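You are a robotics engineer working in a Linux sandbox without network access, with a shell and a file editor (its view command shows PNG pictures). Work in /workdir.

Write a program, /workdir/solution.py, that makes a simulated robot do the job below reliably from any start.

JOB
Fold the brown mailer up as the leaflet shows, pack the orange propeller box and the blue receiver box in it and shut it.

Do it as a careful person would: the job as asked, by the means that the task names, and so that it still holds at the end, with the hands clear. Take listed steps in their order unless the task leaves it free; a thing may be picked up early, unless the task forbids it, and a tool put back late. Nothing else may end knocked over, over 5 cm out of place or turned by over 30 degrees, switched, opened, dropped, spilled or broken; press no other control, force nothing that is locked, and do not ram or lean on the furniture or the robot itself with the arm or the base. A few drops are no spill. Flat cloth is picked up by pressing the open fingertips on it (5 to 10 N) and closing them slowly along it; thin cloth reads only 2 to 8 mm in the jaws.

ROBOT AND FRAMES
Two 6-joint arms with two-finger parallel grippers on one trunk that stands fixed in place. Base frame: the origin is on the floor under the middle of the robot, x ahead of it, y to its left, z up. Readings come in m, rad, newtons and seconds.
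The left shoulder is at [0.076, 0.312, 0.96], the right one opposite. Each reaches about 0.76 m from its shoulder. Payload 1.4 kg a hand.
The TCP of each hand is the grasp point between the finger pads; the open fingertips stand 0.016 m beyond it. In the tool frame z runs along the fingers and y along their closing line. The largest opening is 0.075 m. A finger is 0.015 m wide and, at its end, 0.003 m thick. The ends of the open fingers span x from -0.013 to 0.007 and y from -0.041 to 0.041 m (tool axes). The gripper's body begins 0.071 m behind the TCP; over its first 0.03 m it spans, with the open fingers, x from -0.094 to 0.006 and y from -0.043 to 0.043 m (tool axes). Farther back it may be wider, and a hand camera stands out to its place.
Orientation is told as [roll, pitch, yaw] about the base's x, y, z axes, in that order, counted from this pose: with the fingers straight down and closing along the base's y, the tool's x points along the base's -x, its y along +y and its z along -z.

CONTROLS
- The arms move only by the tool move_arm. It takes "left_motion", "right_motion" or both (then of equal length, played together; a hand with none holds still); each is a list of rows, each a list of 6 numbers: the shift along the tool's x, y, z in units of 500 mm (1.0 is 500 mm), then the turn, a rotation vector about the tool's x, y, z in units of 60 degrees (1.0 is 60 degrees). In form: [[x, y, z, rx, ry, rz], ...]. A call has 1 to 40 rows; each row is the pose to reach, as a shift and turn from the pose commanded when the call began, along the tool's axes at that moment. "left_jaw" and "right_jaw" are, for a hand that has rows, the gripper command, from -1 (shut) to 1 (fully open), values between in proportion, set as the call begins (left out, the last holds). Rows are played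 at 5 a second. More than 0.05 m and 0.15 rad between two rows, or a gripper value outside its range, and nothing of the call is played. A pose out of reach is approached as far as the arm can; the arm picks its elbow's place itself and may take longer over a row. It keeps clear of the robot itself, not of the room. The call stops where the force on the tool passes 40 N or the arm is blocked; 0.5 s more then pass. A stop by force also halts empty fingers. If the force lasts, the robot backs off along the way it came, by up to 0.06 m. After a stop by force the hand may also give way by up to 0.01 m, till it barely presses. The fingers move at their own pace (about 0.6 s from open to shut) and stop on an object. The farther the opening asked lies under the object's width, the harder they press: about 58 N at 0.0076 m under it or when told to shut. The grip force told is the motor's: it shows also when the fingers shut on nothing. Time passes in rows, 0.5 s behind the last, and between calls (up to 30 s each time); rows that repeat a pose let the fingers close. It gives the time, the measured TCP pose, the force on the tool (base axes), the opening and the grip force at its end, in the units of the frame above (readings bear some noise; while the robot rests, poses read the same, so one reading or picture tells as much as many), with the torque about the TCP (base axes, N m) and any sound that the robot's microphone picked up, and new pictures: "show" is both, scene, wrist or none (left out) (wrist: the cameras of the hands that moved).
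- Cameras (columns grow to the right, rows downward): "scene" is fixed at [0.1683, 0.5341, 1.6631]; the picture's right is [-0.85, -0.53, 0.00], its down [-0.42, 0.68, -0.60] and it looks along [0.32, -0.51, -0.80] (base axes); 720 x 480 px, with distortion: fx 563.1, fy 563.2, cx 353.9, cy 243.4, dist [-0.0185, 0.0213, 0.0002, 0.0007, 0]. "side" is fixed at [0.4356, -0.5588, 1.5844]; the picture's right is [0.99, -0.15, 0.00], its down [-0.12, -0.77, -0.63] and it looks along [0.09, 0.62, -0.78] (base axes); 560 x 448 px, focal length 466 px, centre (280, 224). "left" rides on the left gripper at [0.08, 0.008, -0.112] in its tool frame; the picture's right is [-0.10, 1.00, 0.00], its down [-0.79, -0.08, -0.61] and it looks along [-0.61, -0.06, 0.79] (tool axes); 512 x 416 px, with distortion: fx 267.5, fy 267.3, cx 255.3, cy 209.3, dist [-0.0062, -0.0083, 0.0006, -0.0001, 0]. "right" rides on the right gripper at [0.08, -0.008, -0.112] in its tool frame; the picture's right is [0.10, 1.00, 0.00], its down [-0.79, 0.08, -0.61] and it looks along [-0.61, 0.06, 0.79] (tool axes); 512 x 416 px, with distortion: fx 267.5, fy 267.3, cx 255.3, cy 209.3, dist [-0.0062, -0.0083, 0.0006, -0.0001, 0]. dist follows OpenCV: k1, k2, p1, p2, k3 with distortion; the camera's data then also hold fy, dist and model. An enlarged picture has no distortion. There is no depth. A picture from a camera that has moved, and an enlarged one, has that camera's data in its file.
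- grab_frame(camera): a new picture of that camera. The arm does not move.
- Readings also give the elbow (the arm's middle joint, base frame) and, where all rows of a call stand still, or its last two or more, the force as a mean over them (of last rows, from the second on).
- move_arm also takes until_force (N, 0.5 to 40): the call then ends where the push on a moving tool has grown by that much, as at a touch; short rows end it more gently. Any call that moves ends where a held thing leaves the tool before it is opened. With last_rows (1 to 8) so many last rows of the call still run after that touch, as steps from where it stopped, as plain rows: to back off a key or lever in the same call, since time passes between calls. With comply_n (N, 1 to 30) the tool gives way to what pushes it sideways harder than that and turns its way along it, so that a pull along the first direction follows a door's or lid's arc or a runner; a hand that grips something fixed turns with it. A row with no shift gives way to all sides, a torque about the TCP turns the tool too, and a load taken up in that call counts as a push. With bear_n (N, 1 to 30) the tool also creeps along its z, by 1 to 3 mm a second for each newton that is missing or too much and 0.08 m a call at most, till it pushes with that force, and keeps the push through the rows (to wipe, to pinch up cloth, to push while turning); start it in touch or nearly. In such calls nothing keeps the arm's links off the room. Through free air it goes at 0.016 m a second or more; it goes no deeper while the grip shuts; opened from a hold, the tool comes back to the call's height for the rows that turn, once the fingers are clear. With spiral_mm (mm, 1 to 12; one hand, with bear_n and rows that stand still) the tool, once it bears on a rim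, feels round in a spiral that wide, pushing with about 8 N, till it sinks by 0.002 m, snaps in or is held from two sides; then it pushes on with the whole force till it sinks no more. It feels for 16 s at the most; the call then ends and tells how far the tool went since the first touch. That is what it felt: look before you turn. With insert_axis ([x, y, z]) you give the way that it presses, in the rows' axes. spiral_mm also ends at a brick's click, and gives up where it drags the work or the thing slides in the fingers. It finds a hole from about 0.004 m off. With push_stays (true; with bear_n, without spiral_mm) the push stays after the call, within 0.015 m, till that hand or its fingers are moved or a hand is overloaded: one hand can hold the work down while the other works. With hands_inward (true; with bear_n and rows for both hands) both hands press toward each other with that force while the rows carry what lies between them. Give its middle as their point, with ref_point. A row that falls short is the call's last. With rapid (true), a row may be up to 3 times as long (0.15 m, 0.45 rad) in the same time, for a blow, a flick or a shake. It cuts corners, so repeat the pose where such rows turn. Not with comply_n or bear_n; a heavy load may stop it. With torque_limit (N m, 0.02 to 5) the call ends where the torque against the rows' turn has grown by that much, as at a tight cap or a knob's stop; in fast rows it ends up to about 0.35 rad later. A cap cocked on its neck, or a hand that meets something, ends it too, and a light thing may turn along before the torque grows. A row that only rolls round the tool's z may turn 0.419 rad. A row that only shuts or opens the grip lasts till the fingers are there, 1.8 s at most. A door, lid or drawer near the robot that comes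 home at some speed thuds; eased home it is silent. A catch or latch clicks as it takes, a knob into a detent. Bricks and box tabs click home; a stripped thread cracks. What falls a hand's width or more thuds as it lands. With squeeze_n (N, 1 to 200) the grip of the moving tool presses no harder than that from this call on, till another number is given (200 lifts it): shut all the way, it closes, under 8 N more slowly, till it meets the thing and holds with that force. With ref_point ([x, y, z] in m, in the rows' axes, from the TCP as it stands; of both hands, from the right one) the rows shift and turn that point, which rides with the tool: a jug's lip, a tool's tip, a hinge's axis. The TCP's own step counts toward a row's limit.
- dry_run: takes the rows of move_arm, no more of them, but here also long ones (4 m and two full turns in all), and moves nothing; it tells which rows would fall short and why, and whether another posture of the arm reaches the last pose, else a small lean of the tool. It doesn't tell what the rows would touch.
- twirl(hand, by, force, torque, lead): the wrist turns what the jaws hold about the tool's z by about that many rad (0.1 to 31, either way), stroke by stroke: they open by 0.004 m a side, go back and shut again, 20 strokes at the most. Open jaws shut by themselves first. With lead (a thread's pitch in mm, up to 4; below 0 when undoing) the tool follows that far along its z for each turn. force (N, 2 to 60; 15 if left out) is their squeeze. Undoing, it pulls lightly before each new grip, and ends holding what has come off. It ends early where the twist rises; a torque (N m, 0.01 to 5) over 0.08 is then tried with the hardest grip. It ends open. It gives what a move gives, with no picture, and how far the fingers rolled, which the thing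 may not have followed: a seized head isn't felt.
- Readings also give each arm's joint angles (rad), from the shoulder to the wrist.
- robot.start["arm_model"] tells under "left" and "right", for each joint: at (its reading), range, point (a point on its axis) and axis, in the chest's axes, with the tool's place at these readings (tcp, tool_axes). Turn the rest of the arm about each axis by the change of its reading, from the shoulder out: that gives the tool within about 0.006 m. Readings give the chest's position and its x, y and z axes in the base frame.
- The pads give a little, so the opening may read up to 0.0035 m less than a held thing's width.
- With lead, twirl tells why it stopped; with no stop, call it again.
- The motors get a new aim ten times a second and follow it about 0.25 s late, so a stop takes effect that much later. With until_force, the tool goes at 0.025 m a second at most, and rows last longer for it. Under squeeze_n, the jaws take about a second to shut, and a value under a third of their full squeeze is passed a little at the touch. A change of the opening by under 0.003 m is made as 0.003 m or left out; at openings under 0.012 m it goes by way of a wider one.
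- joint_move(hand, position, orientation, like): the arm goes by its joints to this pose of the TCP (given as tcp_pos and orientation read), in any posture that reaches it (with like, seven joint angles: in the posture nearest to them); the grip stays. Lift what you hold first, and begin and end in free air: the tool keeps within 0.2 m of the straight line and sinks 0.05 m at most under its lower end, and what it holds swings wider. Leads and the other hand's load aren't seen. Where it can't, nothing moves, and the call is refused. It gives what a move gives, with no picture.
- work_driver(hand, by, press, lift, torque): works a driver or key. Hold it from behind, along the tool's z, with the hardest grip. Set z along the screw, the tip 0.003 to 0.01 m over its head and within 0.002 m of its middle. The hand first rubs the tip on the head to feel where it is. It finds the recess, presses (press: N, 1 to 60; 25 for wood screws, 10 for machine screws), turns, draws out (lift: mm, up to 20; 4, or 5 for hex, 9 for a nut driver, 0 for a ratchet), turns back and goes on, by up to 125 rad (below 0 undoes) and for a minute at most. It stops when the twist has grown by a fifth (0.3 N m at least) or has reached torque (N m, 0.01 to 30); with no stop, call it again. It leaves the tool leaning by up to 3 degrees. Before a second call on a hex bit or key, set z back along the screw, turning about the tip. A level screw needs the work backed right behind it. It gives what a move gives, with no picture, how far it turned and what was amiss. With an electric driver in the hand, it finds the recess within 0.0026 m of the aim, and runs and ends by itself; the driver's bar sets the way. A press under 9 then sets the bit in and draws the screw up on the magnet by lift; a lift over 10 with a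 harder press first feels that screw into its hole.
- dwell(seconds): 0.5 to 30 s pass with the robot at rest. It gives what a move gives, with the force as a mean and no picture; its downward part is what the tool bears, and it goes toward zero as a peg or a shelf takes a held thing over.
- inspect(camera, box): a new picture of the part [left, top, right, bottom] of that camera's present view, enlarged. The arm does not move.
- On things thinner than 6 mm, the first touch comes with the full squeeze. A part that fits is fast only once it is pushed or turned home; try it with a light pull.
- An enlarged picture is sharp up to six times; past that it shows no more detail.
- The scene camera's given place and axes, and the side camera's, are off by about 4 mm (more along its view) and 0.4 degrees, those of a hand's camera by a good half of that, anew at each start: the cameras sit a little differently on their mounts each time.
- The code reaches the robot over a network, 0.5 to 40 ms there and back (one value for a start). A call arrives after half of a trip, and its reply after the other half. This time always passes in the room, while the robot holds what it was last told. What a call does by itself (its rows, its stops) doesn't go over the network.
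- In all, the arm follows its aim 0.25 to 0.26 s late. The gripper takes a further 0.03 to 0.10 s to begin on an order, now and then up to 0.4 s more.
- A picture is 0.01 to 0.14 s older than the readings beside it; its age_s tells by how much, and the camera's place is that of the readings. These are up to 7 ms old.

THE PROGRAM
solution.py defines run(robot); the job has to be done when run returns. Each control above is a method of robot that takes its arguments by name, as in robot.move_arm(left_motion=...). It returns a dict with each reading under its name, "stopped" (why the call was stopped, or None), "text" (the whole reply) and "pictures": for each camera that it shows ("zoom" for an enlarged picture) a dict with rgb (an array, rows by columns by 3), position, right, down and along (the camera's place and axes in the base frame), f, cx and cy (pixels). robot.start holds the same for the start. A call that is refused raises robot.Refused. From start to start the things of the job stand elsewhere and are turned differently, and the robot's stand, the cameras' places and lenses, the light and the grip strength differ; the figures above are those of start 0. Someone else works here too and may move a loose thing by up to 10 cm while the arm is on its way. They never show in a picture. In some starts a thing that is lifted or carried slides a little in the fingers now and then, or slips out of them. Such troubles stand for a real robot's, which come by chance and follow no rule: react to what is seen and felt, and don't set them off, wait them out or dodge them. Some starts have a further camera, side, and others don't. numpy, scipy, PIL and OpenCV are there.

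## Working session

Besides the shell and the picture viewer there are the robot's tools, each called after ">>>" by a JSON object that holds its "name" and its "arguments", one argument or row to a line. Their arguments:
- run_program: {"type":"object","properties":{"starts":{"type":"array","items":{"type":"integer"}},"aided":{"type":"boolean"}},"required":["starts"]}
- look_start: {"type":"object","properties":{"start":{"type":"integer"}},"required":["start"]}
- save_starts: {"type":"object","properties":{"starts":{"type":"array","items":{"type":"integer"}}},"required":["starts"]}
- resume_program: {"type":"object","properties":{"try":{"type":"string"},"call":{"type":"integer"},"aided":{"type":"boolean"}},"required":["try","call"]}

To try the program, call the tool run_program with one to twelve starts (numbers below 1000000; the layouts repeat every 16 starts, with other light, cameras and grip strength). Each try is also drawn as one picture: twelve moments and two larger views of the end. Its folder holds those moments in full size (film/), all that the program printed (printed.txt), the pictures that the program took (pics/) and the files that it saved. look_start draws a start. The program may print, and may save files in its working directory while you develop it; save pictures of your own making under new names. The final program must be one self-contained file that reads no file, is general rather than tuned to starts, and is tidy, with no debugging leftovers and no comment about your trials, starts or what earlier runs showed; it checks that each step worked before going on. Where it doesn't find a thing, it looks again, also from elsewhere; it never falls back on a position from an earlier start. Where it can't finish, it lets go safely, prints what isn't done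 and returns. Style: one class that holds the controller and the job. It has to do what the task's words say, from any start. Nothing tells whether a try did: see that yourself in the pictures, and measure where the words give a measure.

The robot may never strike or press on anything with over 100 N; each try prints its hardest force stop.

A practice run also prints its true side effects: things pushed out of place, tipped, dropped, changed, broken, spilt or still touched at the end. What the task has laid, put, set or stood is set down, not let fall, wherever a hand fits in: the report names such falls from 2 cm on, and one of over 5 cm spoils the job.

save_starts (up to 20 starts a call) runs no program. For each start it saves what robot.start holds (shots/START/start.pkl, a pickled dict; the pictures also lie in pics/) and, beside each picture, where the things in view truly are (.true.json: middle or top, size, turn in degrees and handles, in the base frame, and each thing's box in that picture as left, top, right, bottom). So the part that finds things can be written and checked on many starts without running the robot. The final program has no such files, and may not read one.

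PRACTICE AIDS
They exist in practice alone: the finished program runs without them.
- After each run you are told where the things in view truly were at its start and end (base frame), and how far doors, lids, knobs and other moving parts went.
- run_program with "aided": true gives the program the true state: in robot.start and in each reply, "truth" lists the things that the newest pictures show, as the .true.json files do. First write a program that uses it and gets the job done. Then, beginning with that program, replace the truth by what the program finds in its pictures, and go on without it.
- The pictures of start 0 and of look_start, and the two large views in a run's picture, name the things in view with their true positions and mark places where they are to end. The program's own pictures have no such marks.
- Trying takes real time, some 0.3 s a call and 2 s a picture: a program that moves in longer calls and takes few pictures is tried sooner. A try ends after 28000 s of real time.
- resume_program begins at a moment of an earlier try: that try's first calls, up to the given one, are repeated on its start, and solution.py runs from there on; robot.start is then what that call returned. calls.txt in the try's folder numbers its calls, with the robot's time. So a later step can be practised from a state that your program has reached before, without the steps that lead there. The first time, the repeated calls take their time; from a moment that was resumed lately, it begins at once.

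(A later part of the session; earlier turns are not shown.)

```bash
cd /workdir && wc -l src/*.py && cat src/y_job.py
```

```text
   88 src/a_head.py
  234 src/b_card.py
  270 src/c_motion.py
  235 src/d_vision.py
  327 src/f_steps.py
  105 src/g_pack.py
  141 src/h_shut.py
  213 src/y_job.py
    4 src/z_run.py
 1617 total

    # ---------------------------------------------------------------- the job

    @staticmethod
    def until(done, trouble, tries=3):
        """Count the tries of a step until its check holds."""
        for attempt in range(tries):
            if done():
                return
            yield attempt
        if not done():
            raise RuntimeError(trouble)

    def prepare(self):
        """Calibrate, and choose the blank's places: crosswise for front and back wall, then with the lid to the far side."""
        for _ in range(3):
            self.find_blank()
            if self.calibrate():
                break
        else:
            raise RuntimeError('the cameras and the arms do not agree')
        middle = np.clip(self.mat[:, 1].mean(), -90, 55)
        lid_side = np.sign(middle + 15 * self.mailer[0, 0])
        place = shift(np.clip(self.mat[0, 0] + 130, 350, 415), lid_side * max(lid_side * middle - 76, -38))
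        self.crosswise = place @ turn('z', 90 - 90 * lid_side)
        self.bench = shift(max(405, self.mat[0, 0] + 55), middle) @ turn('z', -90)
        self.shutting = shift(400, np.clip(middle, -75, -30)) @ turn('z', -93)

    def clear_way(self):
        """Move the boxes aside where they lie within the flat blank's reach."""
        def clearance(name, pose):
            return card.query(apply(pose, BOX_SHEETS[name].points[BOX_SHEETS[name].rows[0]])[:, :2])[0].min()

        def out_of_the_way(name):
            self.locate(name)
            return clearance(name, self.box[name]) > 18

        def merit(spot):
            beside = min(130, np.linalg.norm(spot - self.box[other]))
            outlying = max(0, spot[0, 3] - 520) + max(0, abs(spot[1, 3] - self.mat[:, 1].mean()) - 295)
            return min(42, clearance(name, spot)) + beside / 2 - outlying / 6 - np.linalg.norm(spot - self.box[name]) / 40

        places = [*self.places_toward(self.crosswise, [0, 48, 0], 0.999, 12), self.bench]
        card = KDTree(np.vstack([apply(place, points) for place in places for points in (BLANK.points, [[0, 290, 0]])])[:, :2])
        spots = [shift(x, y) for x in np.arange(max(310, self.mat[0, 0] + 45), min(590, self.mat[1, 0] - 40), 15)
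                 for y in np.arange(self.mat[0, 1], self.mat[1, 1], 12)]
        self.locate('blue')
        for name, other in zip(BOXES, reversed(BOXES)):
            for _ in self.until(lambda: out_of_the_way(name), f'the {name} box is in the way', 5):
                self.fetch(name, max(spots, key=merit), range(0, 360, 90 if name == 'blue' else 180), (15, 5, 28, 38))
        self.watch(*SIDE)

    def lift_edge(self, panel, attempt=0):
        """Loosen a flap until a fingertip can get behind its edge; with each attempt that takes more."""
        hand = self.hand_at(panel)
        *manner, out = {'front': (25, 57.2, 15, 24, 90), 'tuck': (0, 52.8, 15, 24, 190)}.get(panel, (-15, 56.1, 20, 30, 130))
        for _ in range(4):
            if self.outline()[list(FLAT).index(panel)][:, 2].max() > 7 + 4 * attempt:
                return
            self.loosen(panel, *manner)
            self.watch(hand, out=out)

    def raise_front(self):
        for attempt in self.until(lambda: self.fold['front'] > 70, 'the front wall is not up', 4):
            if not attempt or not self.placed(self.crosswise, 2.5):
                self.slide_blank(self.crosswise)
            self.lift_edge('front', attempt)
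            self.fold_front()
            self.watch(*SIDE)

    def raise_back(self):
        for attempt in self.until(lambda: self.fold['back'] > 68, 'the back wall is not up', 4):
            self.steer(self.crosswise, 2)
            self.watch(self.hand_at('back'), out=190)
            self.lift_edge('tuck', attempt)
            self.fold_back()
            self.watch(*SIDE, out=100, height=50)

    def fold_ears(self):
        self.steer(self.bench)
        for hand in SIDE:
            self.lift_edge(hand + ' inner')
        for hand in SIDE:
            for wall in ('back', 'front'):
                for _ in self.until(lambda: self.fold[f'{hand} {wall} ear'] > 72, f'the {hand} {wall} ear is not in'):
                    self.hold_floor(OTHER[hand], -20)
                    self.fold_ear(hand, wall)
                    self.watch(hand)

    def raise_sides(self):
        self.steer(self.bench, 3)
        for hand in ('right', 'left'):
            for attempt in self.until(lambda: self.fold[hand + ' top'] > 22 < self.fold[hand + ' outer'], f'the {hand} side wall is not up'):
                self.hold_floor(OTHER[hand])
                self.lift_edge(hand + ' inner', attempt)
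                self.raise_side(hand)
                self.watch(hand, out=100)

    def roll_sides(self):
        self.steer(self.bench, 3.5)
        for hand in SIDE:
            for _ in self.until(lambda: self.fold[hand + ' top'] + self.fold[hand + ' inner'] > 165, f'the {hand} wall is not locked', 4):
                self.hold_floor(OTHER[hand])
                for wall in ('front', 'back'):
                    if self.fold[wall] < 83:
                        self.square_wall(hand, wall)
                        self.watch(hand, out=100)
                self.roll_side(hand)
                self.watch(hand, out=100)
        for panel in set(self.doubt) - {'lid', 'tuck', 'left wing', 'right wing'}:
            self.fold[panel] = self.otherwise[panel] = 90.0
            del self.doubt[panel]

    def packed(self, name):
        """Whether a camera sees a good part of the box's top within the mailer's walls."""
        views = self.paint(self.watch(*SIDE), name)
        inside = apply(self.mailer, np.mgrid[-78:79:2, -48:49:2, 18:19].reshape(3, -1).T)
        self.note('packed', name, [4 * np.sum(sample(view.colour * view.free, project(view, inside)) > 0.5) / BOXES[name][:2].prod() for view in views])
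        return max(4 * np.sum(sample(view.colour * view.free, project(view, inside)) > 0.5) for view in views) > 0.25 * BOXES[name][:2].prod()

    def pack(self):
        for name, y, *manner in (('orange', 6, (0, 180), (15, 5, 28, 36)), ('blue', -20, (-90,), (21, 15, 26), 18)):
            for _ in self.until(lambda: self.packed(name), f'the {name} box is not packed', 6):
                self.steer(self.bench, 3)
                self.locate(name)
                hand = self.fetch(name, self.mailer @ shift(0, y, CARD), *manner)
                if hand and name == 'orange':
                    self.push_back(hand)

    def fold_wings(self):
        for hand in ('right', 'left'):
            for _ in self.until(lambda: self.fold[hand + ' wing'] > 82, f'the {hand} wing is not in'):
                self.steer(self.shutting, 1 if hand == 'right' else 2.5)
                self.stand_by(hand, out=90, height=60)
                self.hold_lid(OTHER[hand])
                self.fold_wing(hand)
                self.free_lid(OTHER[hand])
                self.watch(*SIDE, out=90, height=60)

    def fold_tuck(self):
        for _ in self.until(lambda: self.fold['tuck'] > 48, 'the tuck flap is not folded'):
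            self.steer(self.shutting, 2.5)
            self.stand_by('left', out=90, height=60)
            self.hold_lid('right')
            self.bend_tuck('right')
            self.free_lid('right')
            self.watch(*SIDE, out=90, height=60)

    def shut(self):
        for _ in self.until(lambda: self.fold['lid'] > 68, 'the tuck flap is not in'):
            self.steer(self.shutting, 1.3)
            self.stand_by('right', out=130, height=60)
            self.hold('left', self.beside('left', [74, -48, 57], 14, 47), 11)
            self.bow_tuck('right')
            if self.fold['tuck'] > 82 and 20 < self.fingertip_on('right', 'tuck') < 54:
                self.wedge_tuck('right')
            self.draw_back('left')
            self.stand_by('left', out=130, height=60)
            self.sight_lid('right', self.fold['lid'], self.fold['tuck'] + 10, 9)
            for lid in (48, 71):
                if self.fold['tuck'] > 102:
                    self.swing_lid('right', lid)
            if self.fold['lid'] > 62:
                self.lay_lid('right')
            else:
                self.let_go()
                self.expect('lid', 0.6 * self.fold['lid'], 12)
                self.expect('tuck', 62, 12)
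            self.watch(*SIDE)
        for _ in range(3):
            self.press_lid('right')
            self.watch(*SIDE)
            if self.fold['lid'] > 87:
                return
        raise RuntimeError('the lid does not stay shut')

    def recover(self):
        """Find the mailer anew, whatever has become of it."""
        self.doubt = {panel: 20.0 for panel in list(FLAT)[1:] if self.fold[panel] != 90}
        for _ in self.vantages():
            with suppress(InterruptedError):
                self.look(*SIDE, stray=20)
                return self.watch(*SIDE, out=120, height=50)
        raise RuntimeError('the mailer is not to be seen')

    def work_through(self, stage):
        for attempt in range(4):
            try:
                if attempt:
                    self.let_go()
                if attempt and stage != self.prepare:
                    self.recover()
                return stage()
            except (InterruptedError, self.robot.Refused) as cause:
                self.note('interrupted', cause)
                trouble = cause
        raise RuntimeError(trouble)

    def run(self):
        stages = {self.prepare: 'finding the mailer', self.clear_way: 'making room', self.raise_front: 'the front wall',
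                  self.raise_back: 'the back wall', self.fold_ears: 'the ears', self.raise_sides: 'the outer side walls',
                  self.roll_sides: 'the inner side walls', self.pack: 'packing', self.fold_wings: 'the wings',
                  self.fold_tuck: 'the tuck flap', self.shut: 'shutting the lid'}
        try:
            for stage in list(stages):
                self.work_through(stage)
                del stages[stage]
        except RuntimeError as trouble:
            print(f'Stopped, as {trouble}. Not done: {", ".join(stages.values())}.')
            with suppress(InterruptedError, self.robot.Refused):
                self.let_go()
        with suppress(InterruptedError, self.robot.Refused):
            self.park(*SIDE)
```

```bash
cd /workdir && cat t7.py; cat rp.py; cat ed.py; cat mk.py
```

```text
exec(open('rp.py').read())
j=offjob('091_start74','prepare'); print(j.mat,j.crosswise[:2,3],heading(j.crosswise[:,0]),j.bench[:2,3])
j.box={'orange':shift(523,325),'blue':shift(500,-217)@turn('z',-57)}
def fetch(name,goal,cams,leans,nudge=0):
    print('goal',goal[:3,3],j.choose_carry(name,goal,cams,leans))
    ob=j.obstacles([])
    for hand in ('right',):
      for cam in cams:
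        for lean in leans:
          for k,start in enumerate((j.box[name],j.box[name]@turn('z',180))):
            grip=hand_pose([0,0,6],cam,lean)
            sl=[j.reachable(hand,[p]) for p in (start@grip,shift(z=45)@start@grip,goal@grip,shift(z=70)@goal@grip)]
            if min(sl[:2])>0 or min(sl[2:])>0: print(hand,cam,lean,k,np.round(sl,2).tolist(),round(j.gap(hand,shift(z=25)@start@grip,75,ob)))
    raise SystemExit
j.fetch=fetch; j.locate=lambda n:None
j.clear_way()
exec(open('off.py').read())
from util import loadpic,sheet as csheet
import time,json
def looks(run): return sorted(glob.glob(f'runs/{run}*/look_*.pkl'),key=lambda f:(f.split('/')[1],int(f.split('_')[-1][:-4])))
def load(f,ids=None):
    d=pickle.load(open(f,'rb')); j=object.__new__(Dev); j.__dict__.update(d['state']); j.robot=SimpleNamespace(truth=d['truth'],n=0); views=[]
    for k,v in enumerate(d['views']):
        if ids: p=loadpic(glob.glob(f.rsplit('/',1)[0]+f'/pics/{ids+k:03d}_*.png')[0])
        else: p={**v.pic,'rgb':cv2.imdecode(v.pic['rgb'],1)}
        w=j.mask_arms(v.camera,make_view(p)); w.rgb=p['rgb']; views.append(w)
    return j,views,d['stray']
def errs(j,pose,fold,lim=3.5):
    M,f=j.true_state(); D=inv(M)@pose
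    return D[:2,3],round(heading(D[:,0])),{n.replace('left ','L').replace('right ','R'):(round(fold[n]),round(f[n])) for n in f if abs(fold[n]-f[n])>lim}
def show(views,pose,fold,sheet=BLANK,px=700,path='v/a.png'):
    ims=[]
    for v in views:
        im=(v.rgb*(.55+.45*v.free[...,None])).astype(np.uint8); c,m,o,w=draw(v,sheet,pose,fold)
        for i in np.nonzero(w>0)[0]: cv2.line(im,*[tuple((c[k]*16).astype(int).tolist()) for k in (i,sheet.following[i])],(255,0,0),1,cv2.LINE_AA,4)
        ims.append(cv2.resize(im,None,fx=px/max(im.shape),fy=px/max(im.shape),interpolation=cv2.INTER_AREA))
    csheet(ims,min(len(ims),1400//px),path)
def sub(f,a,b):
    s=open(f).read(); assert s.count(a)==1,(f,a,s.count(a)); open(f,'w').write(s.replace(a,b))
A,B,C,V,F,G,H,Y=('/workdir/src/'+n+'.py' for n in 'a_head b_card c_motion d_vision f_steps g_pack h_shut y_job'.split())
import sys,glob,base64,zlib,pickle,os,re
a=sys.argv[1:]
s=''.join(open(f).read() for f in sorted(glob.glob('src/*.py')) if a and not f.endswith('z_run.py') or not a)
if a:
    ck={}
    for run,name in zip(a[1::2],a[2::2]):
        for d in sorted(glob.glob(f'runs/{run}*')):
            if os.path.exists(f'{d}/ck_{name}.pkl'):
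                b=open(f'{d}/ck_{name}.pkl','rb').read(); o=pickle.loads(b)
                t=[float(l.split()[1]) for l in open(f'{d}/calls.txt') if l.split()[0]==str(o['_n'])]
                ck[t[0] if t else o['_reply']['time_s']]=base64.b64encode(zlib.compress(b)).decode(); print('try',os.path.basename(d),'call',o['_n'],t)
    s+='\n'+f'CK={ck!r}\n'+open('dev.py').read()+open(a[0]).read()
else:
    s=re.sub(r'(?m)^ *(self\.say\(|self\.note\(|P=\[).*\n','',s)
open('solution.py','w').write(s); compile(s,'s','exec')
```

```bash
cd /workdir && cat src/a_head.py src/g_pack.py src/z_run.py
```

```text
"""Fold the mailer, pack the two boxes and shut it.

Lengths are in mm and angles in degrees, except joint angles (rad). Poses are 4x4 matrices. The world frame is the
robot's base frame lifted to the table top. The mailer frame lies under the middle of the mailer's floor, with X along
its long side and Y toward the lid. A hand's pose is that of the point between its fingertips.
"""
import re
from contextlib import suppress
from itertools import product
from types import SimpleNamespace

import cv2
import numpy as np
from scipy.optimize import least_squares
from scipy.spatial import KDTree
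from scipy.spatial.distance import cdist
from scipy.spatial.transform import Rotation

SIDE = {'left': 1, 'right': -1}
OTHER = {'left': 'right', 'right': 'left'}
TABLE_HEIGHT = 740.0
CARD = 1.5
JOINT_RANGE = np.array([[-2.58, 3.02], [-1.54, 2.06], [0.035, 3.05], [-1.536, 1.536], [0.035, 3.107], [-2.06, 2.06]])
PLAN = np.stack(np.meshgrid(np.arange(130, 830, 4), np.arange(-600, 600, 4), indexing='ij'), -1)
SHELF = 172, 155
FINGER_BALLS = np.array([[-2, 2, -7, 8], [-10, 4, -26, 17], [-22, 6, -50, 26], [-55, 8, -72, 26], [-14, 10, -72, 22]])
FINGER_HULL = np.array([[x, y, z] for z, back, thick in ((2, -10, 5), (-30, -34, 12), (-72, -95, 27)) for x in (back, 8) for y in (-2, thick)])
FINGER_APEX = np.array([5.0, 38.8, 0])
BODY_BALLS = np.array([[-80, 24, -96, 26], [-14, 24, -94, 24], [-48, 0, -135, 34], [-48, 0, -185, 36], [40, 0, -129, 14],
                       [82, 6, -130, 22]])


def shift(x=0.0, y=0.0, z=0.0):
    pose = np.eye(4)
    pose[:3, 3] = x, y, z
    return pose


def turn(axis, degrees):
    """Rotation about the axis 'x', 'y' or 'z'."""
    i, j = {'x': (1, 2), 'y': (2, 0), 'z': (0, 1)}[axis]
    pose = np.eye(4)
    pose[i, i] = pose[j, j] = cos(degrees)
    pose[j, i] = sin(degrees)
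    pose[i, j] = -pose[j, i]
    return pose


def twist(six):
    """Pose from a shift and a rotation vector in rad."""
    pose = shift(*six[:3])
    pose[:3, :3] = cv2.Rodrigues(np.array(six[3:], float))[0]
    return pose


def untwist(pose):
    return np.r_[pose[:3, 3], Rotation.from_matrix(pose[:3, :3]).as_rotvec()]


def sin(degrees):
    return np.sin(np.radians(degrees))


def cos(degrees):
    return np.cos(np.radians(degrees))


def wrap(degrees, period=360):
    return (degrees + period / 2) % period - period / 2


def heading(vector):
    return np.degrees(np.arctan2(vector[1], vector[0]))


def apply(pose, points):
    return np.asarray(points, float) @ pose[:3, :3].T + pose[:3, 3]


def hand_pose(point, camera, lean=0.0, tilt=0.0):
    """Fingers down at a point, the camera on the side with that heading. The wrist leans toward the camera's side by
    `lean`; `tilt` swings the fingers along their closing line, toward the heading camera + 90."""
    return shift(*point) @ turn('z', camera) @ turn('x', tilt) @ turn('y', lean) @ turn('x', 180)


inv = np.linalg.inv




    # ---------------------------------------------------------------- the two boxes

    def carrying(self, hand, grip, start, goal):
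        """The way of a hand that carries a box low over the table to above the goal. Into the mailer it goes from one end,
        having turned well clear of it."""
        stops = [shift(z=24) @ start, shift(z=24) @ goal]
        if np.hypot(*(inv(self.mailer) @ goal)[:2, 3]) < 50:
            side = np.sign((inv(self.mailer) @ start)[0, 3])
            stops[1:] = [shift(*self.mailer[:3, :3] @ [side * x, y, z]) @ goal
                         for x, y, z in ((245, -35, 24), (180, -12, 24), (155, -8, 72), (0, 0, 72))]
        return [stops[0] @ grip, *self.swing(hand, *[stop @ grip for stop in stops])]

    def choose_carry(self, name, goal, cameras, leans):
        """The hand, its grip in the box's frame, and the box's pose, for the easiest carry to the goal."""
        obstacles, choices = self.obstacles([]), []
        for hand, camera, lean, start in product(SIDE, cameras, leans, (self.box[name], self.box[name] @ turn('z', 180))):
            grip = hand_pose([0, 0, 6], camera, lean)
            slack = self.reachable(hand, [start @ grip, shift(z=45) @ start @ grip, goal @ grip, shift(z=70) @ goal @ grip])
            if slack > 0.03 and self.gap(hand, shift(z=25) @ start @ grip, 75, obstacles) > -5:
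                way = self.carrying(hand, grip, start, goal)
                gap = min(*[self.apart(self.balls(hand, pose, 50), obstacles) for pose in way[:-1:2]],
                          *[self.clutter_gap(self.balls(hand, pose @ grip, 75)) for pose in (start, goal)])
                ease = min(slack, 0.15) - 0.02 * leans.index(lean) - len(way) / 800 + min(gap, 5) / 150 + 1e-4 * SIDE[hand] * start[1, 3]
                if self.reachable(hand, way[::2]) > 0:
                    choices.append((ease, hand, grip, start))
        return max(choices, key=lambda choice: choice[0])[1:] if choices else None

    def down_onto(self, hand, pose, width):
        """The way of the open fingers down over a box. Where they leave it little room, one fingertip goes down first, well
        beside the box, and comes up against it before the other follows."""
        def hooking(side):
            stops = [pose @ shift(y=side * (width / 2 + out)) @ turn('x', side * swing) @ shift(y=-side * 37.5)
                     for out, swing in ((12, 18), (-2, 18), (-2, 0))]
            return [shift(z=32) @ stops[0], *stops]

        def ease(way):
            return min(0.1, self.reachable(hand, way)) + min(10, self.gap(hand, way[0], 75, self.obstacles([]))) / 200

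        return max(hooking(1), hooking(-1), key=ease) if width > 55 else [shift(z=32) @ pose, pose]

    def carry(self, name, hand, grip, start, goal, nudge):
        """Pick a box up, set it down at the goal and nudge it along its Y; or put it back if it does not go down there.
        Tells whether it has arrived."""
        def held():
            return abs(self.opening(hand) - width + 1) < 4

        width, arrived = abs(grip[:2, 1]) @ BOXES[name][:2], False
        way = self.carrying(hand, grip, start, goal)
        self.move(hand, *self.down_onto(hand, start @ grip, width), pace=7, rest=2)
        self.say('at '+name,hand[0],(),(apply(inv(self.mailer),start[:3,3]),130))
        if self.tip(hand)[2, 3] < self.aim[hand][2, 3] + 5:
            self.move(hand, jaw=0, rest=6, squeeze_n=30)
        self.say('gripped '+name,hand[0],(),(apply(inv(self.mailer),start[:3,3]),130))
        if held():
            with suppress(InterruptedError):
                self.move(hand, *way, pace=25, rest=3)
                self.say('over '+name,hand[0],(),((0,0,50),130))
                if held():
                    self.move(hand, shift(z=-1) @ goal @ grip, pace=8, rest=2)
                    arrived = self.tip(hand)[2, 3] < 30
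                if arrived and nudge:
                    self.move(hand, goal @ shift(y=nudge) @ grip, pace=4, rest=2)
            self.say('down '+name,hand[0],(),((0,0,50),130))
            if held() and not arrived:
                nearest = cdist([self.tip(hand)[:3, 3]], [pose[:3, 3] for pose in way]).argmin()
                self.move(hand, *way[nearest::-1], start @ grip, pace=15, rest=2)
        self.move(hand, shift(z=1) @ self.tip(hand), jaw=min(75, max(width, self.opening(hand)) + 8), rest=3, squeeze_n=200)
        self.rise(hand, 80 - self.aim[hand][2, 3])
        return arrived

    def push_back(self, hand):
        """Make room in front of the orange box: spread the fingers between it and the front wall, then push it home."""
        def pose(y, z):
            return shift(*apply(self.mailer, [0, y, z]) - self.aim[hand][:3, 3]) @ self.aim[hand]

        self.move(hand, pose(-22, 60), jaw=0)
        self.move(hand, pose(-22, 8), pose(-13, 8), pace=7, rest=2)
        self.move(hand, jaw=36, rest=3)
        self.say('spread orange',hand[0],['front'],((0,0,50),130))
        self.move(hand, pose(-7, 8), pace=3, rest=2)
        self.say('pushed orange',hand[0],['front'],((0,0,50),130))
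        self.move(hand, pose(-10, 10), pose(-10, 80), jaw=12)

    def fetch(self, name, goal, cameras, leans, nudge=0):
        """Bring a box to the goal. Returns the hand that carried it, or None if the box was only drawn nearer or
        was not where it had been."""
        choice = self.choose_carry(name, goal, cameras, leans)
        if not choice:
            top = self.box[name][:3, 3] + [0, 0, BOXES[name][2]]
            hand = 'left' if top[1] > self.mailer[1, 3] else 'right'
            self.park(OTHER[hand])
            self.slide({hand: np.linspace(top, [np.clip(top[0], 380, 500), self.bench[1, 3] + 270 * SIDE[hand], top[2]], 26)})
            return None
        hand, grip, start = choice
        self.park(OTHER[hand])
        self.travel({hand: shift(z=38) @ start @ grip}, {hand: 75})
        if self.find_box(name, [self.see(hand)]) < 0.08:
            return None
        off = inv(start) @ self.box[name]
        swing = wrap(heading(off[:, 0]), 180)
        if np.hypot(*off[:2, 3]) > 20 or abs(swing) > 12:
            return None
        return hand if self.carry(name, hand, grip, start @ shift(*off[:2, 3]) @ turn('z', swing), goal, nudge) else None


def run(robot):
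    MailerJob(robot).run()
```

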